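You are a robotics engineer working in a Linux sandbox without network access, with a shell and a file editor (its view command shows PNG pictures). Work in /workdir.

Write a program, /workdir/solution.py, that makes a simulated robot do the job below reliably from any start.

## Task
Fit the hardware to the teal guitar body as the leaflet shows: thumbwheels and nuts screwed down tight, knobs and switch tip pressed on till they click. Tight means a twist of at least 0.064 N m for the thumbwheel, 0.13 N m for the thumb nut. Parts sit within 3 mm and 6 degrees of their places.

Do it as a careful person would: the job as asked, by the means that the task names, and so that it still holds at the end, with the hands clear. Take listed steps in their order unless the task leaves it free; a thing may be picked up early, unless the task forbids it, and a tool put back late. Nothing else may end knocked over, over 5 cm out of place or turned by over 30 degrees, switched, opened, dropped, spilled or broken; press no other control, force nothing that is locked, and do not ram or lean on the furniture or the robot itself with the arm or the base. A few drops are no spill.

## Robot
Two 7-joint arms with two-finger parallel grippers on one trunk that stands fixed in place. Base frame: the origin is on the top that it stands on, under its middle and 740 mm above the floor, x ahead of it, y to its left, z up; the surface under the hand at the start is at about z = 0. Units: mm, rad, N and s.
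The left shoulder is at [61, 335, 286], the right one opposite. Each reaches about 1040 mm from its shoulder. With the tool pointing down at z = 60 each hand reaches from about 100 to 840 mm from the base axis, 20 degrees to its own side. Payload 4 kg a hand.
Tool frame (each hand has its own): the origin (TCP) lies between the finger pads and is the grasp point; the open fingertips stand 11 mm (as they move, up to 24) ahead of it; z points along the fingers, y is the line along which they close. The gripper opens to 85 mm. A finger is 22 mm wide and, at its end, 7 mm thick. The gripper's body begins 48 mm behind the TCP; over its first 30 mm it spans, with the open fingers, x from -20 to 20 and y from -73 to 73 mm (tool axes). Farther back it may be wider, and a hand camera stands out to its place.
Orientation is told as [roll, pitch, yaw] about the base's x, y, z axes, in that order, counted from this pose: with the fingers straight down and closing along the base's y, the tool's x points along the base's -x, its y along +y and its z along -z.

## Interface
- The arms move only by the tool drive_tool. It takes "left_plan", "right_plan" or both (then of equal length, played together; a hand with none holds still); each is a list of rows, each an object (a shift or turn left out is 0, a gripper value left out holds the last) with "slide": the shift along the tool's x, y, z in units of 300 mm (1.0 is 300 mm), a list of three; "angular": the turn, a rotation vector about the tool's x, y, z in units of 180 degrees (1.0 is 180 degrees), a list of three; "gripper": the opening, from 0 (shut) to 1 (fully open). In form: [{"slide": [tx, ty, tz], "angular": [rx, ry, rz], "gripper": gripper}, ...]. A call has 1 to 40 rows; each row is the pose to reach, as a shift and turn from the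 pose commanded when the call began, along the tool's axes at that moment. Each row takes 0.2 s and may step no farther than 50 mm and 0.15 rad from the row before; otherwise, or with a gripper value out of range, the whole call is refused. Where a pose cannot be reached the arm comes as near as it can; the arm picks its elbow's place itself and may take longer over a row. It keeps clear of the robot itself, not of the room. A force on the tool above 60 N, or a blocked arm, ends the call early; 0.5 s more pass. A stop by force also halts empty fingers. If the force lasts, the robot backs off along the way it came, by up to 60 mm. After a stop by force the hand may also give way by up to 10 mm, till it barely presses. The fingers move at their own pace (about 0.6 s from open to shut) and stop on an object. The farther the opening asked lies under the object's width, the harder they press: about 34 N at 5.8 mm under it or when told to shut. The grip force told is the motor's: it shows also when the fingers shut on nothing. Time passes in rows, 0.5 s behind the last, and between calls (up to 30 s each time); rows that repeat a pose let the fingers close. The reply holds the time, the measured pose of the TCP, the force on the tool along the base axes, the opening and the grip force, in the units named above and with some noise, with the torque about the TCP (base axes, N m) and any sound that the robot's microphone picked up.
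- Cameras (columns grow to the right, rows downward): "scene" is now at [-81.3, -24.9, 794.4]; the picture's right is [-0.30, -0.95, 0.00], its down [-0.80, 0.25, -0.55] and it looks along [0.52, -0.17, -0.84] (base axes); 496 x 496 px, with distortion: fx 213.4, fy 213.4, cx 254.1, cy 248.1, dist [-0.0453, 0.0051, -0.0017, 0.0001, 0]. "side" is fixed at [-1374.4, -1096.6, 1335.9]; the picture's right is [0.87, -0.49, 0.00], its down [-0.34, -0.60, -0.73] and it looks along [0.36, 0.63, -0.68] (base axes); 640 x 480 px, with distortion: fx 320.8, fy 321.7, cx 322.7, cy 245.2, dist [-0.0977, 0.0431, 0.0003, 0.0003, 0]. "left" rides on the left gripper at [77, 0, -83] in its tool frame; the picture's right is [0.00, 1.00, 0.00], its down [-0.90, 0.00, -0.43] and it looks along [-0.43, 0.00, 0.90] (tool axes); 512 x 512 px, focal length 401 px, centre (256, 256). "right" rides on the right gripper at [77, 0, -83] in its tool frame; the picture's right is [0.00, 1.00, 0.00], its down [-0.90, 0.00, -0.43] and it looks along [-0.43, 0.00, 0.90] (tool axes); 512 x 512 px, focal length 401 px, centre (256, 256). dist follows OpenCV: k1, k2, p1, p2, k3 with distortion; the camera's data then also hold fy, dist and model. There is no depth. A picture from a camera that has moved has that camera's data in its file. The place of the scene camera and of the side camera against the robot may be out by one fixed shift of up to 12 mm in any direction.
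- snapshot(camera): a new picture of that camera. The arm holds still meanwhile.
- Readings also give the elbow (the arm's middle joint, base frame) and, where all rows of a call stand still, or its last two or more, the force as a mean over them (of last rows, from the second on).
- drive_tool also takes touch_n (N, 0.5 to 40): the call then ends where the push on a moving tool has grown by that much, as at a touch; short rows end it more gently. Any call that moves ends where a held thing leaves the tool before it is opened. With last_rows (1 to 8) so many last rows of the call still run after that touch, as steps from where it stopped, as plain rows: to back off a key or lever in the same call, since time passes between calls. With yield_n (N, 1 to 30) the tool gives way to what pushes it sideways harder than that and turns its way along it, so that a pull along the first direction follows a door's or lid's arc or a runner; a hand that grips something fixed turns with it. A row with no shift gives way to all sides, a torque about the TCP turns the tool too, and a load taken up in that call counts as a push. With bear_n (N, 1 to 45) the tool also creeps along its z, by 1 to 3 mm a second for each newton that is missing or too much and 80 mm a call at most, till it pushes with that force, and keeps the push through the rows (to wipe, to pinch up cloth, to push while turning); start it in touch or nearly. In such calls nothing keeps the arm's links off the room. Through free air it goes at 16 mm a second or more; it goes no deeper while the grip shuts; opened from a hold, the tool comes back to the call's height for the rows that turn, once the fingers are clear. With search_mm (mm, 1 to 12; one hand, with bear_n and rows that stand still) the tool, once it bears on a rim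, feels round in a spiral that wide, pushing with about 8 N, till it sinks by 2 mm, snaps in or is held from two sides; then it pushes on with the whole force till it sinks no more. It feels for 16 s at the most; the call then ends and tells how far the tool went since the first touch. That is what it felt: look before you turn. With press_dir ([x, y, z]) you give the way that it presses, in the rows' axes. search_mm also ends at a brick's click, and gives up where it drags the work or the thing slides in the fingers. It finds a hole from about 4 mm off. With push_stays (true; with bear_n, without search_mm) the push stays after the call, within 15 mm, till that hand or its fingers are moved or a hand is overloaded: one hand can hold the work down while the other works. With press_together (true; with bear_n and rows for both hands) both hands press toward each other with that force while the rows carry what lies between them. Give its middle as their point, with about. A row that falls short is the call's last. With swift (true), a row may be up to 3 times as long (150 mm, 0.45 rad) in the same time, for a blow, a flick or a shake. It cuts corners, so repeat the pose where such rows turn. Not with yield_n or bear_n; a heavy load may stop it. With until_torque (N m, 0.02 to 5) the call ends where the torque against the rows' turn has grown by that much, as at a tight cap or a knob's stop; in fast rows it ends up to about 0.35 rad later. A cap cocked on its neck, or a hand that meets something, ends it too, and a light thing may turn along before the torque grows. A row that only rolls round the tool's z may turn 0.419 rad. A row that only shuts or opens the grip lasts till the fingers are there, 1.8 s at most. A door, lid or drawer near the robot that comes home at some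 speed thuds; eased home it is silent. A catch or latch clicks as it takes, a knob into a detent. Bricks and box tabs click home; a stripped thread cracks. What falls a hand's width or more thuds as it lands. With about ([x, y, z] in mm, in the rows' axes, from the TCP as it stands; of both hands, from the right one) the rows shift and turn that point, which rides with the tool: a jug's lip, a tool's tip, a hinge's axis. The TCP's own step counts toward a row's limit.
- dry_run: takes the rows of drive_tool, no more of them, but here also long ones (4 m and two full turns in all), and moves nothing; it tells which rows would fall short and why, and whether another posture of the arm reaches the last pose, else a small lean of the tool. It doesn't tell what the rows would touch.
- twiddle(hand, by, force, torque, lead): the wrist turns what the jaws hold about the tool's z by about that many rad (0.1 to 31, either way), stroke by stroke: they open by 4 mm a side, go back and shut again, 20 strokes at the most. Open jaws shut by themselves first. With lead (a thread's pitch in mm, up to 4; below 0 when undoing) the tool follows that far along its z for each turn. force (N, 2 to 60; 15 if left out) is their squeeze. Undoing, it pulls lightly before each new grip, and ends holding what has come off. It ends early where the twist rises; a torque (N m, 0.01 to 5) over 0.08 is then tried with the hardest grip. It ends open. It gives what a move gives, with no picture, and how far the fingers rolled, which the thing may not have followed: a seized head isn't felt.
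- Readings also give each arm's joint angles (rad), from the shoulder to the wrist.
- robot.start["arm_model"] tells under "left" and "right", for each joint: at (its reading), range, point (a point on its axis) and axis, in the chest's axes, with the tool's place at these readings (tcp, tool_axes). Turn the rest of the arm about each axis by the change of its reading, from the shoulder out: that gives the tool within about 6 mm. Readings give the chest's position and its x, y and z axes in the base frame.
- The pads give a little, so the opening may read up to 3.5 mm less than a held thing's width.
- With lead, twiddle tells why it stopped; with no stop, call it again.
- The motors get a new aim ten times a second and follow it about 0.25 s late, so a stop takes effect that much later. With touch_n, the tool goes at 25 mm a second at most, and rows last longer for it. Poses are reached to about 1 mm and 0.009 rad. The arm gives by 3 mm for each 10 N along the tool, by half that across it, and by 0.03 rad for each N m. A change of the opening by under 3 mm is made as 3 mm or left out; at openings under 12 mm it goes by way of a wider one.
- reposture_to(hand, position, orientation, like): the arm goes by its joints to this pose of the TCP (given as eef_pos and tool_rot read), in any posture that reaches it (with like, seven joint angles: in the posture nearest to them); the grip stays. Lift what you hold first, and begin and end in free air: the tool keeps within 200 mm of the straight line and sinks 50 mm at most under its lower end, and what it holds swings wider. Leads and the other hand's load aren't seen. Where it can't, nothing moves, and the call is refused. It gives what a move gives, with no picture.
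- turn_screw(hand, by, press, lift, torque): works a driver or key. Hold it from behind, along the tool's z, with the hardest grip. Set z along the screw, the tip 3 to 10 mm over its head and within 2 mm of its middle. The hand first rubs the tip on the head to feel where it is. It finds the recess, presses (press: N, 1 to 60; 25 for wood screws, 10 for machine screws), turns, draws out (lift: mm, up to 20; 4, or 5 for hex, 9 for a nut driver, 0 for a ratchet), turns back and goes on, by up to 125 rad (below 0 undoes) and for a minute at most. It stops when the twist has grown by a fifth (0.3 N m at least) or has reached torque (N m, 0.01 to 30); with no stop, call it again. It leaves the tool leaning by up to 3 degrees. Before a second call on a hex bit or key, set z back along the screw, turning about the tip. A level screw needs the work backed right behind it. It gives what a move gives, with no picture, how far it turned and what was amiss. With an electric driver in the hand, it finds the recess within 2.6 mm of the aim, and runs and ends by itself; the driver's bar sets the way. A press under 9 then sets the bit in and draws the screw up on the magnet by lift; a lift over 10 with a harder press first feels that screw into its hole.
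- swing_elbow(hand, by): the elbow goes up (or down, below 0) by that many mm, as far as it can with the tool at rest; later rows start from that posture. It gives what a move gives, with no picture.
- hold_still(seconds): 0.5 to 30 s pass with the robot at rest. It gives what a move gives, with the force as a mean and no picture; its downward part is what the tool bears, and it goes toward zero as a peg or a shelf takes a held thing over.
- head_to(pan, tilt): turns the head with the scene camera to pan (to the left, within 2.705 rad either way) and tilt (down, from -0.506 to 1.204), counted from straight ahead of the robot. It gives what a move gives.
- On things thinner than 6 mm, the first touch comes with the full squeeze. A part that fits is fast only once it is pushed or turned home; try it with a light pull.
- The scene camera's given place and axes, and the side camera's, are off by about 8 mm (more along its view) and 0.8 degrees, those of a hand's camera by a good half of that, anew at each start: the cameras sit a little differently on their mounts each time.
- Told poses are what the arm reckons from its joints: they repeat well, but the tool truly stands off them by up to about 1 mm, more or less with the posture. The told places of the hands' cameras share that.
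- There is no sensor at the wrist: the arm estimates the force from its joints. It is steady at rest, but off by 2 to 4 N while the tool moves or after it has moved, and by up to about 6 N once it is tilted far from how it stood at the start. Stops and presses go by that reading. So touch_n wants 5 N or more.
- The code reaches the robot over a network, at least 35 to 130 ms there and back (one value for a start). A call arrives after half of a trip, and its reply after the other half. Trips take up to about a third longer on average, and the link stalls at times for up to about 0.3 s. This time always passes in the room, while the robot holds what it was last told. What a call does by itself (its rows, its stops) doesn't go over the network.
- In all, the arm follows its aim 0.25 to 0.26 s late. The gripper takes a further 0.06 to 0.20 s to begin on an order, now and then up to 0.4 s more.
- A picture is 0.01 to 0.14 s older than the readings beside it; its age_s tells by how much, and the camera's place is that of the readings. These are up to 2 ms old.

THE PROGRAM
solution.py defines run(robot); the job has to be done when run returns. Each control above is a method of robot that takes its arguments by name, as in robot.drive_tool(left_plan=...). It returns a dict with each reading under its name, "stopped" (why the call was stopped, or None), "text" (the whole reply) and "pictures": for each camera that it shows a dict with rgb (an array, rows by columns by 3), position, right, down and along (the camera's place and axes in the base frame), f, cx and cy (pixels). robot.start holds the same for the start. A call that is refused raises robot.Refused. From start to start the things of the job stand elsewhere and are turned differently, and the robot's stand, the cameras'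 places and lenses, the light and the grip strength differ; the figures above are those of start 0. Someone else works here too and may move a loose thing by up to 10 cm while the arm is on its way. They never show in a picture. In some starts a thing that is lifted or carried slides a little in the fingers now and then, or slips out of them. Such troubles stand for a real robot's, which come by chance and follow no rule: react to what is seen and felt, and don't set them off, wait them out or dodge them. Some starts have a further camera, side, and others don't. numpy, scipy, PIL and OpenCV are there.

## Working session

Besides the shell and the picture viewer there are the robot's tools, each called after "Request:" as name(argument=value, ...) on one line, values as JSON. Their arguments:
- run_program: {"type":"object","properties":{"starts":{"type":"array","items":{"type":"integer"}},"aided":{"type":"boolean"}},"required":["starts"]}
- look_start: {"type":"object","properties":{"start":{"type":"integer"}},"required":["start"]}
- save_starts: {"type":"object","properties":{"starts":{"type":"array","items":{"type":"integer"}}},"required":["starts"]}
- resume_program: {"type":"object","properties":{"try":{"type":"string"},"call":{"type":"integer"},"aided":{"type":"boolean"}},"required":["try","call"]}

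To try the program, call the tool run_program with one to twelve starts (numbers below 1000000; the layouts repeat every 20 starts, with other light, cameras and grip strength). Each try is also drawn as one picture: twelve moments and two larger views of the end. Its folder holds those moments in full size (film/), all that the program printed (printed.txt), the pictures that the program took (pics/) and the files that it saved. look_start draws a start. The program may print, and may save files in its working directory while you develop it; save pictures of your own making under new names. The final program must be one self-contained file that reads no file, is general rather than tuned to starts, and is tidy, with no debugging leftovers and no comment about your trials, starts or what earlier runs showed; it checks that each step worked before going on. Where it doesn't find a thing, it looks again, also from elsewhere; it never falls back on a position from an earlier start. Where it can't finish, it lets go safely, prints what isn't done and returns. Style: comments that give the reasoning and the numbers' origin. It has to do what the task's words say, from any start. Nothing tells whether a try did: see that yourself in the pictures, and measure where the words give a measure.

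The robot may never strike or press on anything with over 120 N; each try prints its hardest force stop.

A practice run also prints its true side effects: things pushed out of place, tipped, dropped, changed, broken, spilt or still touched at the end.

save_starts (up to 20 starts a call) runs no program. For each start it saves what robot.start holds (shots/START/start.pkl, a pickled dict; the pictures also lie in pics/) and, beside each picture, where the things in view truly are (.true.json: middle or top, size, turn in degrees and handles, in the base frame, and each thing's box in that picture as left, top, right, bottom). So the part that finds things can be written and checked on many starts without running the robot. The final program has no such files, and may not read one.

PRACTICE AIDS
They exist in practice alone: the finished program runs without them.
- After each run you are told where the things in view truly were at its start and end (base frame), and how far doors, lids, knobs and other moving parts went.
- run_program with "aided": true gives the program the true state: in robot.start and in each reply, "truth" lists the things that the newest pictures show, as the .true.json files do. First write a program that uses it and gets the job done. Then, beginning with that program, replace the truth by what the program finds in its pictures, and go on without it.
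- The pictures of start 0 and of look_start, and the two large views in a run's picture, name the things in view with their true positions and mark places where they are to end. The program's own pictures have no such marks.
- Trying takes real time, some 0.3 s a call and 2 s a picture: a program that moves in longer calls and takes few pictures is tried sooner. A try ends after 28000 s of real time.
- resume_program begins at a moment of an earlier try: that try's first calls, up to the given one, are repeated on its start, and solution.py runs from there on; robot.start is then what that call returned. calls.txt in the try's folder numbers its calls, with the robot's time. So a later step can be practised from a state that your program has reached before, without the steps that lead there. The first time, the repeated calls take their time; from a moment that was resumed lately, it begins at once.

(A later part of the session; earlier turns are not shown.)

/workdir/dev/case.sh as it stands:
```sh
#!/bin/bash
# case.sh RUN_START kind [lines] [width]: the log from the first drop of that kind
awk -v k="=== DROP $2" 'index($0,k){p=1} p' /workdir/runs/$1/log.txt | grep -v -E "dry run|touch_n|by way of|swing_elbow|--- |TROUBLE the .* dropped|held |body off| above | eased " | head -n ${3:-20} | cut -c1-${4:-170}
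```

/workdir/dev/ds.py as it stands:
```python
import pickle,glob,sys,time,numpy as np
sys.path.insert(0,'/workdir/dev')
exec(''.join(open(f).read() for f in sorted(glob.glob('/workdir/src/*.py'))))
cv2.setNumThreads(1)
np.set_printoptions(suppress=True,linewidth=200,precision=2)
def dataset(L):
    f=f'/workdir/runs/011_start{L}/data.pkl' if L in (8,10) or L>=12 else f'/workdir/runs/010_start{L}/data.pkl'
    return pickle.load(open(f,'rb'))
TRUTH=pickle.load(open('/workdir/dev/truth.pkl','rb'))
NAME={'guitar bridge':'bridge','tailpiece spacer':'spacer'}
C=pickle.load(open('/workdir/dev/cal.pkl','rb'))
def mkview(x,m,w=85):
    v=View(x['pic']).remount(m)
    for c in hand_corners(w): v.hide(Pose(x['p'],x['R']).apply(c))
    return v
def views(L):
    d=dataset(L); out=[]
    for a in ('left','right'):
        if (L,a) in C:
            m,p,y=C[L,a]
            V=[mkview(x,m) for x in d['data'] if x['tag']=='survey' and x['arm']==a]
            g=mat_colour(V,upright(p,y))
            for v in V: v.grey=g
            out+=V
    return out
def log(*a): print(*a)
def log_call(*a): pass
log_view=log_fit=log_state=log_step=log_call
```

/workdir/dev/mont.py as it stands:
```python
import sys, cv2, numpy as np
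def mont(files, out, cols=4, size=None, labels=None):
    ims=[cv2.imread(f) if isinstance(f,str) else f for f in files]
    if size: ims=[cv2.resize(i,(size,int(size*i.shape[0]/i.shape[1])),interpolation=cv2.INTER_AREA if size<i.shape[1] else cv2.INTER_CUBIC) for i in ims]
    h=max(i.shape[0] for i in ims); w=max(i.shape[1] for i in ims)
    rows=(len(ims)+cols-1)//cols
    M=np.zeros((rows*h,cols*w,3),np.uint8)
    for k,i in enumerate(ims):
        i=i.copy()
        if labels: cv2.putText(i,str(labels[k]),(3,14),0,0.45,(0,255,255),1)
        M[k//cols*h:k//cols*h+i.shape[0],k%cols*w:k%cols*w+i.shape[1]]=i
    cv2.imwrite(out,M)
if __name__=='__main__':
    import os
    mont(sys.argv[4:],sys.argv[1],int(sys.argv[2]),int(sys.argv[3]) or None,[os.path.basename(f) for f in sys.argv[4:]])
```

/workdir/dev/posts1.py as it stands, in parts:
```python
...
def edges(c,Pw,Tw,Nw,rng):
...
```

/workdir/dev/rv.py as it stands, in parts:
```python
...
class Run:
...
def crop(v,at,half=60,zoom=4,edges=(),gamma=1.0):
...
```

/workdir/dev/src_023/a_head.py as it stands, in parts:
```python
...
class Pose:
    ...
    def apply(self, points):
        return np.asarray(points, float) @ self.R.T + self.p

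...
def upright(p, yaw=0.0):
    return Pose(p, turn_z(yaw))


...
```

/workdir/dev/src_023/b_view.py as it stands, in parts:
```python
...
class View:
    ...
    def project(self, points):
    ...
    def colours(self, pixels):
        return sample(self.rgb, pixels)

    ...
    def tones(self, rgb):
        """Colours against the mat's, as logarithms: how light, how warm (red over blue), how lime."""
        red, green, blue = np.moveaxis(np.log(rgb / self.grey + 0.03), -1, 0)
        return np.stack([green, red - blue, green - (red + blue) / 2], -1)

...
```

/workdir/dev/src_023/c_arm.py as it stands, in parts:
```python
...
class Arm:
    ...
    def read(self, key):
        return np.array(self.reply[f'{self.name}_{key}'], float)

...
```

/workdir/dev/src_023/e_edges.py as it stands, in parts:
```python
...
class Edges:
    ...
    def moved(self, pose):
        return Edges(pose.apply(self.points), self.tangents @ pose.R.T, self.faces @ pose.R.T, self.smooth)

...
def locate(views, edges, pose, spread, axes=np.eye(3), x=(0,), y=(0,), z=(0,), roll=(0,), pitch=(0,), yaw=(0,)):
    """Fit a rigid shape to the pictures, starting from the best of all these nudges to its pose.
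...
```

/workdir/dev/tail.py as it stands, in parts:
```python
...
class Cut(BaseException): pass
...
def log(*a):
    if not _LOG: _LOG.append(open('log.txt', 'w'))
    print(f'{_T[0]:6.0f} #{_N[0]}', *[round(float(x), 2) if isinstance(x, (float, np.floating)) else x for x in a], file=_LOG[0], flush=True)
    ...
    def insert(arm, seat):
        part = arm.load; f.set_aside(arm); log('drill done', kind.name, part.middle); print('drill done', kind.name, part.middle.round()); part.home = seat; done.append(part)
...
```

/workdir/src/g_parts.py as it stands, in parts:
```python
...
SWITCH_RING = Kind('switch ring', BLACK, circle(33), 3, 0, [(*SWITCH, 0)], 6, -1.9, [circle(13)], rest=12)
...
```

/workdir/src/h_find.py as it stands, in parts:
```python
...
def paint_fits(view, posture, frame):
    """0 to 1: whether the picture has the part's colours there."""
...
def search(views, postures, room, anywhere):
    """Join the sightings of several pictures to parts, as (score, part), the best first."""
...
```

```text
truly, at the end (base frame, mm): tailpiece spacer middle [249.0, 303.0, 6.0], turned -6.0 degrees; tailpiece spacer middle [174.0, 184.0, 4.0], turned -124.0 degrees; guitar bridge middle [392.0, 194.0, 9.0], turned 16.0 degrees; tailpiece middle [486.0, 157.0, 8.0], turned -110.0 degrees; neck pickup middle [350.0, -186.0, 45.0], turned -90.0 degrees; pickup ring middle [348.0, -89.0, 50.0], turned -90.0 degrees; bridge pickup middle [348.0, -89.0, 45.0], turned -90.0 degrees; pickup ring middle [349.0, -185.0, 50.0], turned 90.0 degrees; pickguard middle [276.0, -169.0, 54.0], turned -90.0 degrees; switch ring middle [461.0, -579.0, 15.0], turned 134.0 degrees; thumbwheel middle [163.0, 140.0, 4.0], turned -162.0 degrees; thumbwheel middle [152.0, -47.0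, 4.0], turned -78.0 degrees; thumb nut middle [290.0, 260.0, 8.0], turned 80.0 degrees; thumb nut middle [567.0, 180.0, 6.0], turned 87.0 degrees; volume knob middle [541.0, 288.0, 8.0], turned 21.0 degrees; volume knob middle [445.0, 243.0, 10.0], turned 49.0 degrees
Trying again: the right arm was stopped on its way: dropped.
Trying again: the right arm was stopped on its way: dropped.
Trying again: the right arm was stopped on its way: dropped.
The neck pickup is not at [ 326. -338.]; looking for it.
Trying again: the fingers shut to 0 mm on a neck pickup of 38 mm.
The neck pickup is not at [ 385. -372.]; looking for it.
Trying again: the right arm was stopped on its way: dropped.
Trying again: the right arm was stopped on its way: dropped.
Trying again: the right arm was stopped on its way: dropped.
Trying again: the right arm was stopped on its way: dropped.
The switch ring is not at [386. 421.]; looking for it.
Trying again: no switch ring is to be seen on the bench.
Trying again: no hand had room to take a switch ring.
The switch ring is not at [393. 398.]; looking for it.
Trying again: no switch ring is to be seen on the bench.
gave up too long: switch ring
Not done: thumbwheel, thumbwheel, bridge, spacer, spacer, tailpiece, thumb nut, thumb nut, switch ring, switch tip, tone knob, tone knob, volume knob, volume knob.
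Not done: thumbwheel, thumbwheel, bridge, spacer, spacer, tailpiece, thumb nut, thumb nut, switch ring, switch tip, tone knob, tone knob, volume knob, volume knob.

start 206: the program ran to its end; ended at 2509 s after 1783 calls; force stops 0; side effects: none; picture: runs/024_start206/film.png
truly, at the start (base frame, mm): tailpiece spacer middle [477.0, 304.0, 6.0], turned -16.0 degrees; guitar bridge middle [146.0, 124.0, 7.0], turned 162.0 degrees; tailpiece middle [629.0, 220.0, 6.0], turned 177.0 degrees; neck pickup middle [249.0, -378.0, 13.0], turned -168.0 degrees; pickup ring middle [415.0, -386.0, 6.0], turned 55.0 degrees; bridge pickup middle [269.0, -528.0, 13.0], turned 71.0 degrees; pickup ring middle [426.0, -499.0, 6.0], turned 170.0 degrees; pickguard middle [578.0, -402.0, 14.0], turned -111.0 degrees; switch ring middle [541.0, -496.0, 14.0], turned -111.0 degrees; thumbwheel middle [521.0, 226.0, 5.0], turned 116.0 degrees; thumbwheel middle [360.0, 128.0, 6.0], turned 178.0 degrees; thumb nut middle [168.0, 254.0, 6.0], turned -7.0 degrees; thumb nut middle [511.0, 160.0, 8.0], turned -17.0 degrees; volume knob middle [238.0, 218.0, 10.0], turned -73.0 degrees; volume knob middle [328.0, 288.0, 10.0], turned 162.0 degrees; tone knob middle [205.0, 141.0, 10.0], turned 98.0 degrees
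truly, at the end (base frame, mm): tailpiece spacer middle [477.0, 304.0, 6.0], turned -16.0 degrees; tailpiece spacer middle [190.0, 195.0, 6.0], turned 97.0 degrees; guitar bridge middle [146.0, 124.0, 7.0], turned 162.0 degrees; tailpiece middle [629.0, 220.0, 6.0], turned 177.0 degrees; neck pickup middle [249.0, -378.0, 13.0], turned -168.0 degrees; pickup ring middle [415.0, -386.0, 6.0], turned 55.0 degrees; bridge pickup middle [269.0, -528.0, 13.0], turned 71.0 degrees; pickup ring middle [426.0, -499.0, 6.0], turned 170.0 degrees; pickguard middle [578.0, -402.0, 14.0], turned -111.0 degrees; switch ring middle [468.0, -599.0, 15.0], turned 136.0 degrees; thumbwheel middle [521.0, 226.0, 5.0], turned 116.0 degrees; thumbwheel middle [360.0, 128.0, 6.0], turned 178.0 degrees; thumb nut middle [168.0, 254.0, 6.0], turned -7.0 degrees; thumb nut middle [511.0, 160.0, 8.0], turned -17.0 degrees; volume knob middle [238.0, 218.0, 10.0], turned -73.0 degrees; volume knob middle [328.0, 288.0, 10.0], turned 162.0 degrees
The switch ring is not at [382. 424.]; looking for it.
Trying again: no switch ring is to be seen on the bench.
The switch ring is not at [383. 421.]; looking for it.
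Trying again: no switch ring is to be seen on the bench.
The switch ring is not at [ 737. -320.]; looking for it.
Trying again: no switch ring is to be seen on the bench.
gave up too long: switch ring
Not done: thumbwheel, thumbwheel, bridge, spacer, spacer, tailpiece, thumb nut, thumb nut, bridge pickup, neck pickup, pickup ring, pickup ring, pickguard, switch ring, switch tip, tone knob, tone knob, volume knob, volume knob.
Trying again: the right arm was stopped on its way: dropped.
Trying again: the switch tip has left the fingers.
The switch tip is not at [ 499. -243.]; looking for it.
Trying again: no hand had room to take a switch tip.
The switch tip is not at [ 499. -243.]; looking for it.
Trying again: no switch tip is to be seen on the bench.
The switch tip is not at [ 499. -242.]; looking for it.
The switch tip is not at [ 499. -243.]; looking for it.
Trying again: no switch tip is to be seen on the bench.
gave up too long: switch tip
Not done: thumbwheel, thumbwheel, bridge, spacer, spacer, tailpiece, thumb nut, thumb nut, bridge pickup, neck pickup, pickup ring, pickup ring, pickguard, switch ring, switch tip, tone knob, tone knob, volume knob, volume knob.
Trying again: the right arm was stopped on its way: dropped.
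Trying again: the right arm was stopped on its way: dropped.
The tone knob is not at [320. 136.]; looking for it.
Stopped time is up
Not done: thumbwheel, thumbwheel, bridge, spacer, spacer, tailpiece, thumb nut, thumb nut, bridge pickup, neck pickup, pickup ring, pickup ring, pickguard, switch ring, switch tip, tone knob, volume knob, volume knob.

start 208: the program ran to its end; ended at 1349 s after 1076 calls; force stops 0; side effects: none; picture: runs/024_start208/film.png
truly, at the start (base frame, mm): tailpiece spacer middle [560.0, 144.0, 4.0], turned 100.0 degrees; tailpiece spacer middle [353.0, 341.0, 6.0], turned -117.0 degrees; guitar bridge middle [154.0, 211.0, 8.0], turned 62.0 degrees; tailpiece middle [379.0, 145.0, 8.0], turned 85.0 degrees; neck pickup middle [197.0, -382.0, 13.0], turned 90.0 degrees; pickup ring middle [504.0, -578.0, 4.0], turned -87.0 degrees; bridge pickup middle [201.0, -513.0, 13.0], turned -131.0 degrees; pickup ring middle [329.0, -472.0, 6.0], turned 108.0 degrees; pickguard middle [518.0, -396.0, 15.0], turned -62.0 degrees; switch ring middle [564.0, -486.0, 14.0], turned -62.0 degrees; thumbwheel middle [285.0, 196.0, 6.0], turned 175.0 degrees; thumbwheel middle [237.0, 179.0, 6.0], turned 129.0 degrees; thumb nut middle [508.0, 204.0, 8.0], turned 43.0 degrees; thumb nut middle [466.0, 213.0, 8.0], turned -34.0 degrees; volume knob middle [104.0, 44.0, 8.0], turned 97.0 degrees; volume knob middle [400.0, 265.0, 10.0], turned -11.0 degrees
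truly, at the end (base frame, mm): guitar bridge middle [154.0, 211.0, 8.0], turned 62.0 degrees; tailpiece middle [379.0, 145.0, 8.0], turned 85.0 degrees; neck pickup middle [350.0, -185.0, 45.0], turned 89.0 degrees; pickup ring middle [349.0, -88.0, 50.0], turned -90.0 degrees; bridge pickup middle [349.0, -89.0, 45.0], turned -90.0 degrees; pickup ring middle [349.0, -185.0, 50.0], turned -91.0 degrees; pickguard middle [276.0, -168.0, 54.0], turned -90.0 degrees; switch ring middle [433.0, -239.0, 48.0], turned 32.0 degrees; thumbwheel middle [285.0, 196.0, 6.0], turned 175.0 degrees; thumbwheel middle [237.0, 179.0, 6.0], turned 129.0 degrees; thumb nut middle [466.0, 213.0, 8.0], turned -34.0 degrees; volume knob middle [104.0, 44.0, 8.0], turned 97.0 degrees; volume knob middle [400.0, 265.0, 10.0], turned -11.0 degrees; tone knob middle [420.0, 203.0, 10.0], turned 104.0 degrees; tone knob middle [349.0, 293.0, 10.0], turned 4.0 degrees; valve cage middle [301.0, 650.0, 114.0], turned -90.0 degrees
Trying again: the right arm was stopped on its way: dropped.
Trying again: the right arm was stopped on its way: dropped.
Trying again: the right arm was stopped on its way: dropped.
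Trying again: the right arm was stopped on its way: dropped.
Trying again: the right arm was stopped on its way: dropped.
Trying again: the right arm was stopped on its way: dropped.
Trying again: the right arm was stopped on its way: dropped.
The switch ring is not at [ 492. -516.]; looking for it.
Trying again: the right arm was stopped on its way: dropped.
Trying again: the right arm was stopped on its way: dropped.
Not done: thumbwheel, thumbwheel, bridge, spacer, spacer, tailpiece, thumb nut, thumb nut, switch tip, tone knob, tone knob, volume knob, volume knob.

start 210: the program ran to its end; ended at 2509 s after 1793 calls; force stops 0; side effects: none; picture: runs/024_start210/film.png
truly, at the start (base frame, mm): guitar bridge middle [246.0, 96.0, 9.0], turned -99.0 degrees; tailpiece middle [484.0, 258.0, 8.0], turned -59.0 degrees; neck pickup middle [182.0, -418.0, 13.0], turned 60.0 degrees; pickup ring middle [287.0, -418.0, 6.0], turned -84.0 degrees; bridge pickup middle [149.0, -580.0, 13.0], turned 162.0 degrees; pickup ring middle [363.0, -552.0, 6.0], turned 39.0 degrees; pickguard middle [476.0, -440.0, 15.0], turned -87.0 degrees; switch ring middle [481.0, -541.0, 14.0], turned -87.0 degrees; thumbwheel middle [321.0, 102.0, 6.0], turned 137.0 degrees; thumb nut middle [15.0, 270.0, 6.0], turned -170.0 degrees; thumb nut middle [95.0, 70.0, 6.0], turned -112.0 degrees; volume knob middle [486.0, 173.0, 8.0], turned 170.0 degrees; tone knob middle [323.0, 273.0, 10.0], turned 44.0 degrees; tone knob middle [431.0, 152.0, 10.0], turned 103.0 degrees; leaflet middle [576.0, -150.0, 133.0], turned -90.0 degrees; new rectifier valve middle [361.0, 350.0, 49.0], turned -90.0 degrees
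truly, at the end (base frame, mm): guitar bridge middle [246.0, 96.0, 9.0], turned -99.0 degrees; tailpiece middle [484.0, 258.0, 8.0], turned -59.0 degrees; neck pickup middle [182.0, -418.0, 13.0], turned 60.0 degrees; pickup ring middle [287.0, -418.0, 6.0], turned -84.0 degrees; bridge pickup middle [149.0, -580.0, 13.0], turned 162.0 degrees; pickup ring middle [363.0, -552.0, 6.0], turned 39.0 degrees; pickguard middle [476.0, -440.0, 15.0], turned -87.0 degrees; thumb nut middle [15.0, 270.0, 6.0], turned -170.0 degrees; thumb nut middle [95.0, 70.0, 6.0], turned -112.0 degrees; volume knob middle [201.0, -125.0, 56.0], turned 166.0 degrees; volume knob middle [122.0, 1.0, 12.0], turned -99.0 degrees; tone knob middle [231.0, 10.0, 56.0], turned 2.0 degrees; tone knob middle [193.0, -25.0, 56.0], turned 49.0 degrees; valve cage middle [251.0, 600.0, 114.0], turned -90.0 degrees; valve amplifier middle [290.0, 600.0, 60.0], turned -90.0 degrees; scrap tray middle [287.0, 880.0, 15.0], turned -90.0 degrees
Not done: thumbwheel, thumbwheel, bridge, spacer, spacer, tailpiece, thumb nut, thumb nut, bridge pickup, neck pickup, pickup ring, pickup ring, pickguard, switch ring, switch tip, tone knob, tone knob, volume knob, volume knob.
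Trying again: no switch ring is to be seen on the bench.
Trying again: no switch ring is to be seen on the bench.
Trying again: no switch ring is to be seen on the bench.
Trying again: no switch ring is to be seen on the bench.
The switch ring is not at [266. 164.]; looking for it.
Trying again: no switch ring is to be seen on the bench.
gave up too long: switch ring
Not done: thumbwheel, thumbwheel, bridge, spacer, spacer, tailpiece, thumb nut, thumb nut, bridge pickup, neck pickup, pickup ring, pickup ring, pickguard, switch ring, switch tip, tone knob, tone knob, volume knob, volume knob.
Trying again: the right arm was stopped on its way: dropped.
Trying again: the right arm was stopped on its way: dropped.
Trying again: the right arm was stopped on its way: dropped.
Trying again: the left arm was stopped on its way: dropped.
Trying again: the left arm was stopped on its way: dropped.
Trying again: the left arm was stopped on its way: dropped.
Trying again: the left arm was stopped on its way: dropped.
Trying again: the left arm was stopped on its way: dropped.
Trying again: the left arm was stopped on its way: dropped.
Trying again: the left arm was stopped on its way: dropped.
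Stopped time is up
Not done: thumbwheel, thumbwheel, bridge, spacer, spacer, tailpiece, thumb nut, thumb nut, bridge pickup, neck pickup, pickup ring, pickup ring, pickguard, switch ring, volume knob.

start 212: the program ran to its end; ended at 2350 s after 1667 calls; force stops 0; side effects: none; picture: runs/024_start212/film.png
truly, at the start (base frame, mm): tailpiece spacer middle [375.0, 14.0, 6.0], turned 137.0 degrees; guitar bridge middle [281.0, 57.0, 9.0], turned -91.0 degrees; tailpiece middle [74.0, 126.0, 6.0], turned 47.0 degrees; neck pickup middle [274.0, -695.0, 13.0], turned -165.0 degrees; pickup ring middle [101.0, -580.0, 5.0], turned 58.0 degrees; bridge pickup middle [282.0, -574.0, 13.0], turned -36.0 degrees; pickup ring middle [578.0, -583.0, 4.0], turned 33.0 degrees; pickguard middle [412.0, -600.0, 16.0], turned -113.0 degrees; switch ring middle [373.0, -694.0, 16.0], turned -113.0 degrees; thumbwheel middle [334.0, -22.0, 6.0], turned 32.0 degrees; thumbwheel middle [15.0, -77.0, 4.0], turned -105.0 degrees; thumb nut middle [335.0, 128.0, 8.0], turned -153.0 degrees; thumb nut middle [192.0, 96.0, 8.0], turned 70.0 degrees; volume knob middle [423.0, -18.0, 10.0], turned -175.0 degrees; volume knob middle [409.0, 98.0, 10.0], turned -135.0 degrees; tone knob middle [243.0, 151.0, 10.0], turned -79.0 degrees
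truly, at the end (base frame, mm): tailpiece spacer middle [78.0, -55.0, 4.0], turned 8.0 degrees; guitar bridge middle [281.0, 57.0, 9.0], turned -91.0 degrees; tailpiece middle [74.0, 126.0, 6.0], turned 47.0 degrees; neck pickup middle [300.0, -334.0, 45.0], turned -90.0 degrees; pickup ring middle [300.0, -238.0, 50.0], turned 90.0 degrees; bridge pickup middle [299.0, -237.0, 45.0], turned 90.0 degrees; pickup ring middle [441.0, -363.0, 6.0], turned -166.0 degrees; pickguard middle [226.0, -319.0, 54.0], turned -90.0 degrees; switch ring middle [384.0, -390.0, 48.0], turned 173.0 degrees; thumbwheel middle [15.0, -77.0, 4.0], turned -105.0 degrees; thumb nut middle [335.0, 128.0, 8.0], turned -153.0 degrees; thumb nut middle [192.0, 96.0, 8.0], turned 70.0 degrees; volume knob middle [423.0, -18.0, 10.0], turned -175.0 degrees; volume knob middle [409.0, 98.0, 10.0], turned -135.0 degrees; tone knob middle [243.0, 151.0, 10.0], turned -79.0 degrees; tone knob middle [473.0, 73.0, 9.0], turned -62.0 degrees
Trying again: the right arm was stopped on its way: dropped.
Trying again: the right arm was stopped on its way: dropped.
Trying again: the right arm was stopped on its way: dropped.
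Trying again: the right arm was stopped on its way: dropped.
The pickup ring is not at [ 440. -362.]; looking for it.
Trying again: no hand had room to take a pickup ring.
Trying again: no hand had room to take a pickup ring.
The pickup ring is not at [ 442. -362.]; looking for it.
Trying again: no hand had room to take a pickup ring.
The pickup ring is not at [ 439. -364.]; looking for it.
Trying again: no pickup ring is to be seen on the bench.
The pickup ring is not at [ 442. -361.]; looking for it.
Trying again: no hand had room to take a pickup ring.
Trying again: no hand had room to take a pickup ring.
The pickup ring is not at [ 442. -363.]; looking for it.
Trying again: no hand had room to take a pickup ring.
The pickup ring is not at [ 439. -366.]; looking for it.
Trying again: no pickup ring is to be seen on the bench.
gave up too long: pickup ring
Not done: thumbwheel, thumbwheel, bridge, spacer, spacer, tailpiece, thumb nut, thumb nut, pickup ring, pickguard, switch ring, switch tip, tone knob, tone knob, volume knob, volume knob.
Trying again: the left arm was stopped on its way: dropped.
Trying again: no hand had room to take a pickguard.
The pickguard is not at [363.   9.]; looking for it.
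The switch ring is not at [ 303. -667.]; looking for it.
Trying again: the right arm was stopped on its way: dropped.
Trying again: the right arm was stopped on its way: dropped.
Not done: thumbwheel, thumbwheel, bridge, spacer, spacer, tailpiece, thumb nut, thumb nut, pickup ring, switch tip, tone knob, tone knob, volume knob, volume knob.

start 213: the program ran to its end; ended at 1260 s after 957 calls; force stops 0; side effects: none; picture: runs/024_start213/film.png
truly, at the start (base frame, mm): tailpiece spacer middle [481.0, 215.0, 6.0], turned 132.0 degrees; tailpiece spacer middle [221.0, 106.0, 6.0], turned 17.0 degrees; guitar bridge middle [311.0, 72.0, 9.0], turned 140.0 degrees; tailpiece middle [417.0, 50.0, 8.0], turned -90.0 degrees; neck pickup middle [327.0, -629.0, 13.0], turned -152.0 degrees; pickup ring middle [92.0, -573.0, 4.0], turned 143.0 degrees; bridge pickup middle [145.0, -444.0, 11.0], turned -4.0 degrees; pickup ring middle [549.0, -699.0, 4.0], turned -153.0 degrees; pickguard middle [501.0, -484.0, 16.0], turned -76.0 degrees; switch ring middle [526.0, -582.0, 16.0], turned -76.0 degrees; thumbwheel middle [176.0, 32.0, 5.0], turned 141.0 degrees; thumbwheel middle [147.0, 92.0, 4.0], turned 134.0 degrees; thumb nut middle [582.0, 93.0, 6.0], turned 164.0 degrees; thumb nut middle [421.0, 232.0, 8.0], turned -18.0 degrees; volume knob middle [211.0, 228.0, 10.0], turned 89.0 degrees; volume knob middle [538.0, 67.0, 8.0], turned 102.0 degrees
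truly, at the end (base frame, mm): tailpiece spacer middle [481.0, 215.0, 6.0], turned 132.0 degrees; tailpiece spacer middle [221.0, 106.0, 6.0], turned 17.0 degrees; guitar bridge middle [311.0, 72.0, 9.0], turned 140.0 degrees; tailpiece middle [417.0, 50.0, 8.0], turned -90.0 degrees; neck pickup middle [350.0, -284.0, 45.0], turned -90.0 degrees; pickup ring middle [350.0, -285.0, 50.0], turned 90.0 degrees; bridge pickup middle [348.0, -188.0, 45.0], turned 90.0 degrees; pickup ring middle [348.0, -188.0, 50.0], turned 90.0 degrees; pickguard middle [275.0, -270.0, 54.0], turned -90.0 degrees; switch ring middle [432.0, -340.0, 48.0], turned -53.0 degrees; thumbwheel middle [176.0, 32.0, 5.0], turned 141.0 degrees; thumbwheel middle [147.0, 92.0, 4.0], turned 134.0 degrees; thumb nut middle [582.0, 93.0, 6.0], turned 164.0 degrees; thumb nut middle [421.0, 232.0, 8.0], turned -18.0 degrees; volume knob middle [211.0, 228.0, 10.0], turned 89.0 degrees; volume knob middle [538.0, 67.0, 8.0], turned 102.0 degrees
Trying again: the right arm was stopped on its way: dropped.
Trying again: the right arm was stopped on its way: dropped.
Trying again: the right arm was stopped on its way: dropped.
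Trying again: the fingers shut to 0 mm on a pickup ring of 10 mm.
Trying again: the right arm was stopped on its way: dropped.
Trying again: the fingers shut to 0 mm on a pickup ring of 10 mm.
Trying again: the right arm was stopped on its way: dropped.
Trying again: the right arm was stopped on its way: dropped.
Trying again: the right arm was stopped on its way: dropped.
Not done: thumbwheel, thumbwheel, bridge, spacer, spacer, tailpiece, thumb nut, thumb nut, switch tip, tone knob, tone knob, volume knob, volume knob.

start 215: the program ran to its end; ended at 2513 s after 1867 calls; force stops 0; side effects: none; picture: runs/024_start215/film.png
truly, at the start (base frame, mm): tailpiece spacer middle [425.0, 376.0, 6.0], turned 21.0 degrees; guitar bridge middle [138.0, 133.0, 8.0], turned 105.0 degrees; tailpiece middle [177.0, 334.0, 8.0], turned -170.0 degrees; neck pickup middle [358.0, -342.0, 13.0], turned -147.0 degrees; pickup ring middle [197.0, -304.0, 6.0], turned 13.0 degrees; bridge pickup middle [523.0, -456.0, 13.0], turned 94.0 degrees; pickup ring middle [332.0, -476.0, 5.0], turned -47.0 degrees; pickguard middle [451.0, -273.0, 16.0], turned -93.0 degrees; switch ring middle [446.0, -374.0, 16.0], turned -93.0 degrees; thumbwheel middle [257.0, 249.0, 6.0], turned 37.0 degrees; thumbwheel middle [461.0, 315.0, 6.0], turned -43.0 degrees; thumb nut middle [257.0, 355.0, 8.0], turned -148.0 degrees; thumb nut middle [521.0, 262.0, 7.0], turned 19.0 degrees; volume knob middle [448.0, 247.0, 10.0], turned -64.0 degrees; volume knob middle [365.0, 434.0, 10.0], turned -6.0 degrees; tone knob middle [392.0, 297.0, 10.0], turned 153.0 degrees
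truly, at the end (base frame, mm): guitar bridge middle [138.0, 133.0, 8.0], turned 105.0 degrees; tailpiece middle [177.0, 334.0, 8.0], turned -170.0 degrees; neck pickup middle [358.0, -342.0, 13.0], turned -147.0 degrees; pickup ring middle [197.0, -304.0, 6.0], turned 13.0 degrees; bridge pickup middle [523.0, -456.0, 13.0], turned 94.0 degrees; pickup ring middle [332.0, -476.0, 5.0], turned -47.0 degrees; pickguard middle [451.0, -273.0, 16.0], turned -93.0 degrees; switch ring middle [576.0, -309.0, 15.0], turned -95.0 degrees; thumbwheel middle [257.0, 249.0, 6.0], turned 37.0 degrees; thumbwheel middle [461.0, 315.0, 6.0], turned -43.0 degrees; thumb nut middle [257.0, 355.0, 8.0], turned -148.0 degrees; thumb nut middle [521.0, 262.0, 7.0], turned 19.0 degrees; volume knob middle [448.0, 247.0, 10.0], turned -64.0 degrees; volume knob middle [365.0, 434.0, 10.0], turned -6.0 degrees; tone knob middle [392.0, 297.0, 10.0], turned 153.0 degrees; tone knob middle [249.0, 137.0, 61.0], turned 145.0 degrees
The switch ring is not at [ 443. -380.]; looking for it.
Trying again: no switch ring is to be seen on the bench.
Trying again: no switch ring is to be seen on the bench.
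The switch ring is not at [ 442. -378.]; looking for it.
Trying again: no switch ring is to be seen on the bench.
The switch ring is not at [ 441. -378.]; looking for it.
Trying again: no switch ring is to be seen on the bench.
gave up too long: switch ring
Not done: thumbwheel, thumbwheel, bridge, spacer, spacer, tailpiece, thumb nut, thumb nut, bridge pickup, neck pickup, pickup ring, pickup ring, pickguard, switch ring, switch tip, tone knob, tone knob, volume knob, volume knob.
Trying again: no hand had room to take a switch tip.
The switch tip is not at [575. 244.]; looking for it.
Trying again: neither hand gets over the switch tip.
Trying again: the right arm was stopped on its way: stopped in row 20 (right hand): the held thing left the tool; the commanded pose is now the measured one.
Trying again: the left arm was stopped on its way: dropped.
Trying again: the left arm was stopped on its way: dropped.
Trying again: the right arm was stopped on its way: dropped.
The tone knob is not at [249. 139.]; looking for it.
The tone knob is not at [509.  86.]; looking for it.
The tone knob is not at [509.  84.]; looking for it.
The tone knob is not at [508.  69.]; looking for it.
Stopped time is up
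Not done: thumbwheel, thumbwheel, bridge, spacer, spacer, tailpiece, thumb nut, thumb nut, bridge pickup, neck pickup, pickup ring, pickup ring, pickguard, switch ring, tone knob, tone knob, volume knob, volume knob.

start 216: the program ran to its end; ended at 1883 s after 1400 calls; force stops 0; side effects: none; picture: runs/024_start216/film.png
truly, at the start (base frame, mm): tailpiece spacer middle [380.0, 307.0, 6.0], turned 17.0 degrees; guitar bridge middle [177.0, 235.0, 8.0], turned 86.0 degrees; tailpiece middle [429.0, 247.0, 8.0], turned -83.0 degrees; neck pickup middle [386.0, -275.0, 13.0], turned 4.0 degrees; pickup ring middle [658.0, -351.0, 4.0], turned 24.0 degrees; bridge pickup middle [138.0, -246.0, 11.0], turned 11.0 degrees; pickup ring middle [318.0, -398.0, 6.0], turned 171.0 degrees; pickguard middle [483.0, -294.0, 16.0], turned -90.0 degrees; switch ring middle [483.0, -395.0, 16.0], turned -90.0 degrees; thumbwheel middle [152.0, 337.0, 4.0], turned 1.0 degrees; thumb nut middle [538.0, 276.0, 6.0], turned 140.0 degrees; thumb nut middle [361.0, 357.0, 8.0], turned -164.0 degrees; volume knob middle [370.0, 409.0, 10.0], turned -33.0 degrees; volume knob middle [302.0, 248.0, 10.0], turned 179.0 degrees; tone knob middle [204.0, 312.0, 10.0], turned 91.0 degrees; tone knob middle [112.0, 152.0, 8.0], turned 23.0 degrees
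truly, at the end (base frame, mm): guitar bridge middle [177.0, 235.0, 8.0], turned 86.0 degrees; tailpiece middle [429.0, 247.0, 8.0], turned -83.0 degrees; neck pickup middle [386.0, -275.0, 13.0], turned 4.0 degrees; pickup ring middle [658.0, -351.0, 4.0], turned 24.0 degrees; bridge pickup middle [138.0, -246.0, 11.0], turned 11.0 degrees; pickup ring middle [318.0, -398.0, 6.0], turned 171.0 degrees; pickguard middle [483.0, -294.0, 16.0], turned -90.0 degrees; switch ring middle [432.0, -141.0, 48.0], turned 128.0 degrees; thumbwheel middle [152.0, 337.0, 4.0], turned 1.0 degrees; thumb nut middle [361.0, 357.0, 8.0], turned -164.0 degrees; volume knob middle [233.0, 75.0, 56.0], turned -114.0 degrees; volume knob middle [250.0, 25.0, 56.0], turned 139.0 degrees; tone knob middle [243.0, 125.0, 56.0], turned 85.0 degrees; tone knob middle [281.0, 160.0, 56.0], turned 3.0 degrees; valve cage middle [301.0, 750.0, 114.0], turned -90.0 degrees; cage nut middle [301.0, 626.0, 66.0], turned -90.0 degrees
The switch ring is not at [ 416. -416.]; looking for it.
Trying again: the right arm was stopped on its way: dropped.
The switch ring is not at [ 413. -420.]; looking for it.
Trying again: the switch ring does not go onto its seat.
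Trying again: the left arm was stopped on its way: dropped.
Trying again: the left arm was stopped on its way: dropped.
Trying again: the right arm was stopped on its way: dropped.
Trying again: the right arm was stopped on its way: dropped.
Trying again: the right arm was stopped on its way: dropped.
The tone knob is not at [129. 146.]; looking for it.
Trying again: the right arm was stopped on its way: dropped.
Trying again: the right arm was stopped on its way: dropped.
Trying again: the left arm was stopped on its way: dropped.
Not done: thumbwheel, thumbwheel, bridge, spacer, spacer, tailpiece, thumb nut, thumb nut, bridge pickup, neck pickup, pickup ring, pickup ring, pickguard.

start 218: the program ran to its end; ended at 1378 s after 1069 calls; force stops 0; side effects: none; picture: runs/024_start218/film.png
truly, at the start (base frame, mm): guitar bridge middle [363.0, 239.0, 9.0], turned 3.0 degrees; tailpiece middle [82.0, 167.0, 6.0], turned 50.0 degrees; neck pickup middle [352.0, -534.0, 13.0], turned -122.0 degrees; pickup ring middle [211.0, -359.0, 6.0], turned 99.0 degrees; bridge pickup middle [328.0, -355.0, 13.0], turned 25.0 degrees; pickup ring middle [546.0, -573.0, 5.0], turned -112.0 degrees; pickguard middle [505.0, -389.0, 16.0], turned -98.0 degrees; switch ring middle [490.0, -489.0, 16.0], turned -98.0 degrees; thumbwheel middle [520.0, 252.0, 6.0], turned 64.0 degrees; thumbwheel middle [510.0, 142.0, 6.0], turned -26.0 degrees; thumb nut middle [202.0, 217.0, 8.0], turned 2.0 degrees; thumb nut middle [412.0, 321.0, 8.0], turned -84.0 degrees; volume knob middle [244.0, 166.0, 10.0], turned 93.0 degrees; volume knob middle [337.0, 328.0, 10.0], turned -156.0 degrees; tone knob middle [148.0, 283.0, 8.0], turned -174.0 degrees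; tone knob middle [435.0, 195.0, 10.0], turned 89.0 degrees
truly, at the end (base frame, mm): tailpiece spacer middle [327.0, 131.0, 6.0], turned -103.0 degrees; tailpiece spacer middle [113.0, -33.0, 4.0], turned -157.0 degrees; guitar bridge middle [363.0, 239.0, 9.0], turned 3.0 degrees; tailpiece middle [82.0, 167.0, 6.0], turned 50.0 degrees; neck pickup middle [352.0, -534.0, 13.0], turned -122.0 degrees; pickup ring middle [211.0, -359.0, 6.0], turned 99.0 degrees; bridge pickup middle [328.0, -355.0, 13.0], turned 25.0 degrees; pickup ring middle [546.0, -573.0, 5.0], turned -112.0 degrees; pickguard middle [505.0, -389.0, 16.0], turned -98.0 degrees; switch ring middle [433.0, -241.0, 48.0], turned -39.0 degrees; thumbwheel middle [510.0, 142.0, 6.0], turned -26.0 degrees; thumb nut middle [202.0, 217.0, 8.0], turned 2.0 degrees; thumb nut middle [412.0, 321.0, 8.0], turned -84.0 degrees; volume knob middle [251.0, -75.0, 56.0], turned 72.0 degrees; volume knob middle [233.0, -25.0, 56.0], turned -142.0 degrees; tone knob middle [281.0, 60.0, 56.0], turned -127.0 degrees
The switch ring is not at [ 409. -468.]; looking for it.
Trying again: the right arm was stopped on its way: dropped.
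Trying again: the switch ring does not go onto its seat.
Trying again: the right arm was stopped on its way: dropped.
Trying again: the right arm was stopped on its way: dropped.
Trying again: the right arm was stopped on its way: dropped.
Trying again: the right arm was stopped on its way: dropped.
Trying again: the right arm was stopped on its way: dropped.
Trying again: the right arm was stopped on its way: dropped.
Not done: thumbwheel, thumbwheel, bridge, spacer, spacer, tailpiece, thumb nut, thumb nut, bridge pickup, neck pickup, pickup ring, pickup ring, pickguard.
```

```bash
cd /workdir; for s in 201 203 204 206 210 215; do grep -n -m1 "on its rim" runs/024_start$s/log.txt; dev/case.sh 024_start$s "switch ring on" 4 170 | tail -3; grep -m1 "truth.*switch ring.*'tilt': \(8\|9\)" runs/024_start$s/log.txt; done; grep -A12 "RIM FAILED" runs/024_start2{03,10}/log.txt | cut -c1-200 | grep -v "^--" | tail -24
```

```text
32:   296 #36 === DROP switch ring on its rim at [ 479.92 -575.47   16.64]
   307 #38 seek switch ring [(0.24, 307.0, -485.0, 18.0, 90), (0.14, 304.0, -485.0, 11.0, 90), (0.0, 433.0, -240.0, 47.0, 0)]
   330 #42 seek switch ring [(0.27, 264.0, -494.0, 17.0, 90), (0.26, 280.0, -498.0, 17.0, 90), (0.22, 307.0, -484.0, 18.0, 90)]
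   357 #46 seek switch ring [(0.22, 307.0, -484.0, 18.0, 90), (0.22, 307.0, -484.0, 18.0, 90), (0.21, 308.0, -482.0, 17.0, 90)]
   461 #58    truth {'name': 'switch ring', 'centre': [479.0, -574.0, 15.0], 'yaw': 136.0, 'tilt': 90, 'foot_top_z': [-6.0, 37.0]}
198:  1248 #119 === DROP switch ring on its rim at [ 576.13 -415.93   16.64]
  1271 #121 seek switch ring [(0.0, 433.0, -140.0, 47.0, 0)]
  1289 #125 seek switch ring [(0.15, 548.0, -208.0, 18.0, 90), (0.0, 432.0, -139.0, 48.0, 0), (-0.09, 552.0, -201.0, 26.0, 151)]
  1317 #129 seek switch ring [(0.14, 549.0, -207.0, 18.0, 90), (0.12, 255.0, 458.0, 3.0, 0), (0.1, 220.0, 531.0, 3.0, 0)]
  1401 #141    truth {'name': 'switch ring', 'centre': [574.0, -417.0, 15.0], 'yaw': 45.0, 'tilt': 90, 'foot_top_z': [-6.0, 37.0]}
241:  1288 #123 === DROP switch ring on its rim at [ 456.29 -575.46   16.64]
  1300 #125 seek switch ring [(0.14, 546.0, -309.0, 18.0, 90), (0.0, 433.0, -240.0, 48.0, 0), (-0.1, 544.0, -309.0, 13.0, 124)]
  1323 #129 seek switch ring [(0.14, 546.0, -310.0, 18.0, 90), (0.14, 354.0, -294.0, 18.0, 90), (0.13, 405.0, -288.0, 18.0, 90)]
  1351 #133 seek switch ring [(0.2, -24.0, 31.0, 18.0, 90), (0.16, 405.0, -288.0, 18.0, 90), (0.15, 656.0, -255.0, 15.0, 0)]
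  1441 #145    truth {'name': 'switch ring', 'centre': [461.0, -579.0, 15.0], 'yaw': 134.0, 'tilt': 90, 'foot_top_z': [-6.0, 37.0]}
34:   306 #36 === DROP switch ring on its rim at [ 467.9  -601.36   16.64]
   316 #38 seek switch ring [(0.34, 306.0, -539.0, 18.0, 90), (0.2, 302.0, -537.0, 8.0, 90), (0.15, 251.0, -542.0, 18.0, 90)]
   335 #42 seek switch ring [(0.32, 305.0, -539.0, 17.0, 90), (0.28, 308.0, -535.0, 18.0, 90), (0.21, 272.0, -505.0, 17.0, 90)]
   362 #46 seek switch ring [(0.32, 305.0, -538.0, 17.0, 90), (0.29, 308.0, -536.0, 18.0, 90), (0.28, 306.0, -536.0, 17.0, 90)]
   457 #58    truth {'name': 'switch ring', 'centre': [468.0, -599.0, 15.0], 'yaw': 136.0, 'tilt': 90, 'foot_top_z': [-6.0, 37.0]}
35:   333 #36 === DROP switch ring on its rim at [ 563.97 -519.29   16.64]
   345 #38 seek switch ring [(0.15, 499.0, -354.0, 18.0, 90), (0.0, 384.0, -291.0, 48.0, 0), (-0.06, 501.0, -343.0, 20.0, 146)]
   366 #42 seek switch ring [(0.11, 498.0, -354.0, 18.0, 90), (0.0, 384.0, -289.0, 48.0, 0), (-0.03, 498.0, -352.0, 24.0, 123)]
   400 #46 seek switch ring [(0.16, 173.0, -573.0, 17.0, 90), (0.13, 498.0, -354.0, 18.0, 90), (0.08, 158.0, -432.0, 17.0, 90)]
   501 #58    truth {'name': 'switch ring', 'centre': [560.0, -515.0, 15.0], 'yaw': 132.0, 'tilt': 90, 'foot_top_z': [-6.0, 37.0]}
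33:   282 #36 === DROP switch ring on its rim at [ 575.6  -307.69   16.64]
   307 #38 seek switch ring [(0.28, 506.0, -437.0, 17.0, 90), (0.21, 381.0, -371.0, 18.0, 90), (0.05, 505.0, -441.0, 11.0, 61)]
   327 #42 seek switch ring [(0.43, 444.0, -378.0, 14.0, 0), (0.42, 438.0, -381.0, 2.0, 0), (0.34, 444.0, -378.0, 14.0, 0)]
   357 #46 seek switch ring [(0.44, 444.0, -379.0, 14.0, 0), (0.36, 224.0, 494.0, 2.0, 0), (0.33, 445.0, -378.0, 14.0, 9)]
   457 #58    truth {'name': 'switch ring', 'centre': [576.0, -309.0, 15.0], 'yaw': -95.0, 'tilt': 90, 'foot_top_z': [-6.0, 37.0]}
runs/024_start203/log.txt-    f.parts.remove(part); f.seek(kind, part.middle)
runs/024_start203/log.txt-                          ~~~~~~^^^^^^^^^^^^^^^^^^^
runs/024_start203/log.txt-  File "solution.py", line 2774, in seek_
runs/024_start203/log.txt-    try: return seek(kind, near)
runs/024_start203/log.txt-                ~~~~^^^^^^^^^^^^
runs/024_start203/log.txt-  File "solution.py", line 1854, in seek
runs/024_start203/log.txt-    raise Trouble(f'no {kind.name} is to be seen on the bench')
runs/024_start203/log.txt-<run_path>.Trouble: no switch ring is to be seen on the bench
runs/024_start203/log.txt-
runs/024_start203/log.txt-  1405 #141 --- switch ring [152.  84.   0.]
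runs/024_start203/log.txt-  1423 #145 seek switch ring [(0.11, 399.0, 508.0, 15.0, 0), (0.1, 412.0, 500.0, 39.0, 14), (0.09, 220.0, 530.0, 3.0, 0)]
runs/024_start210/log.txt:   501 #58 RIM FAILED Traceback (most recent call last):
runs/024_start210/log.txt-  File "solution.py", line 2854, in on_its_rim
runs/024_start210/log.txt-    f.parts.remove(part); f.seek(kind, part.middle)
runs/024_start210/log.txt-                          ~~~~~~^^^^^^^^^^^^^^^^^^^
runs/024_start210/log.txt-  File "solution.py", line 2774, in seek_
runs/024_start210/log.txt-    try: return seek(kind, near)
runs/024_start210/log.txt-                ~~~~^^^^^^^^^^^^
runs/024_start210/log.txt-  File "solution.py", line 1854, in seek
runs/024_start210/log.txt-    raise Trouble(f'no {kind.name} is to be seen on the bench')
runs/024_start210/log.txt-<run_path>.Trouble: no switch ring is to be seen on the bench
runs/024_start210/log.txt-
runs/024_start210/log.txt-   507 #58 --- switch ring [152.  84.   0.]
runs/024_start210/log.txt-   529 #62 seek switch ring [(0.3, 332.0, 369.0, 15.0, 0), (0.29, 324.0, 374.0, 11.0, 37), (0.23, 324.0, 376.0, 14.0, 0)]
```

```bash
cd /workdir; cat > dev/t_rim.py <<'EOF'
import sys; sys.path.insert(0,'/workdir/dev')
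from rv import *
import re
ims=[]; k=SWITCH_RING
for s,at,yaw in ((201,(479,-574,15),136),(203,(574,-417,15),45),(204,(461,-579,15),134),(206,(468,-599,15),136),(215,(576,-309,15),-95)):
    R=Run('024_start%d'%s); at=np.array(at,float)
    n0=int(re.search(r'#(\d+) === DROP switch ring on',open(R.d+'/log.txt').read()).group(1))
    views=[R[n] for n in range(n0+1,n0+7)]
    best=max((locate(views,k.edges.moved(k.lying.offset),upright(at*[1,1,0],y),[1,1,.5,0,0,.05]) for y in np.arange(0,3.14,.2)),key=lambda r:r[1].mean()); fr,match=best
    print(s,fr.p,fr.yaw,match)
    for v in views:
        face=v.tones(np.median(v.colours(v.project(fr.apply(k.lying.face))),0)); around=v.tones(np.median(v.colours(v.project(fr.apply(k.lying.around))),0))
        print('  ',v.n,face,around,round(paint_fits(v,k.lying,fr),2))
        ims.append(crop(v,at,36,3,[],.8))
w=6; ims+=[ims[0]*0]*(-len(ims)%w)
cv2.imwrite('/workdir/dev/v/m.png',np.vstack([np.hstack(ims[k:k+w]) for k in range(0,len(ims),w)]))
EOF
python dev/t_rim.py
```

```text
201 [ 479.66 -573.35   -1.97] 0.800209273185853 [0.74 0.64 0.59 0.61 0.64 0.63]
   37 [-0.06  0.46  0.03] [0.3  0.58 0.05] 0.0
   38 [-0.13  0.51  0.04] [0.35 0.57 0.05] 0.0
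   39 [-0.2   0.43  0.02] [0.39 0.56 0.05] 0.01
   40 [-0.4   0.52  0.04] [0.27 0.57 0.04] 0.0
   41 [-0.23  0.47  0.04] [0.37 0.58 0.05] 0.0
   42 [-0.36  0.5   0.04] [0.32 0.54 0.04] 0.0
203 [ 574.12 -417.07   -1.07] 2.36470609671754 [0.75 0.67 0.65 0.68 0.62 0.55]
   120 [-0.13  0.34  0.03] [0.35 0.56 0.06] 0.04
   121 [-0.14  0.29  0.02] [0.35 0.59 0.07] 0.1
   122 [-0.49  0.44  0.02] [0.34 0.59 0.07] 0.02
   123 [-0.27  0.43  0.04] [0.4  0.59 0.07] 0.02
   124 [-0.29  0.44  0.03] [0.38 0.58 0.07] 0.01
   125 [-0.55  0.41  0.05] [0.33 0.54 0.06] 0.09
204 [ 461.54 -579.     -1.56] 0.7568808760508832 [0.73 0.56 0.6  0.6  0.61 0.67]
   124 [0.06 0.44 0.01] [0.43 0.57 0.03] 0.0
   125 [-0.15  0.47  0.02] [0.42 0.57 0.03] 0.0
   126 [-0.13  0.43 -0.  ] [0.56 0.55 0.03] 0.0
   127 [-0.3   0.51  0.03] [0.43 0.6  0.03] 0.0
   128 [-0.21  0.48  0.  ] [0.47 0.58 0.04] 0.0
   129 [-0.22  0.45  0.03] [0.53 0.54 0.03] 0.0
206 [ 469.27 -598.33   -1.84] 0.8003102203575329 [0.73 0.51 0.54 0.58 0.6  0.6 ]
   37 [-0.01  0.45  0.03] [0.37 0.57 0.05] 0.0
   38 [-0.2   0.46  0.05] [0.34 0.58 0.07] 0.0
   39 [-0.28  0.39  0.02] [0.32 0.56 0.05] 0.08
   40 [-0.32  0.39  0.02] [0.37 0.59 0.06] 0.11
   41 [-0.28  0.43  0.05] [0.39 0.58 0.05] 0.02
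   42 [-0.33  0.4  -0.  ] [0.41 0.52 0.04] 0.08
215 [ 576.   -309.18   -1.06] -0.08399931722018936 [0.68 0.65 0.69 0.7  0.72 0.76]
   37 [ 0.01  0.34 -0.02] [0.49 0.57 0.05] 0.0
   38 [-0.03  0.5   0.04] [0.54 0.58 0.06] 0.0
   39 [-0.37  0.54  0.05] [0.54 0.51 0.04] 0.0
   40 [-0.01  0.48  0.04] [0.4  0.6  0.07] 0.0
   41 [-0.09  0.46  0.02] [0.41 0.59 0.06] 0.0
   42 [0.14 0.34 0.01] [0.56 0.5  0.03] 0.0
```

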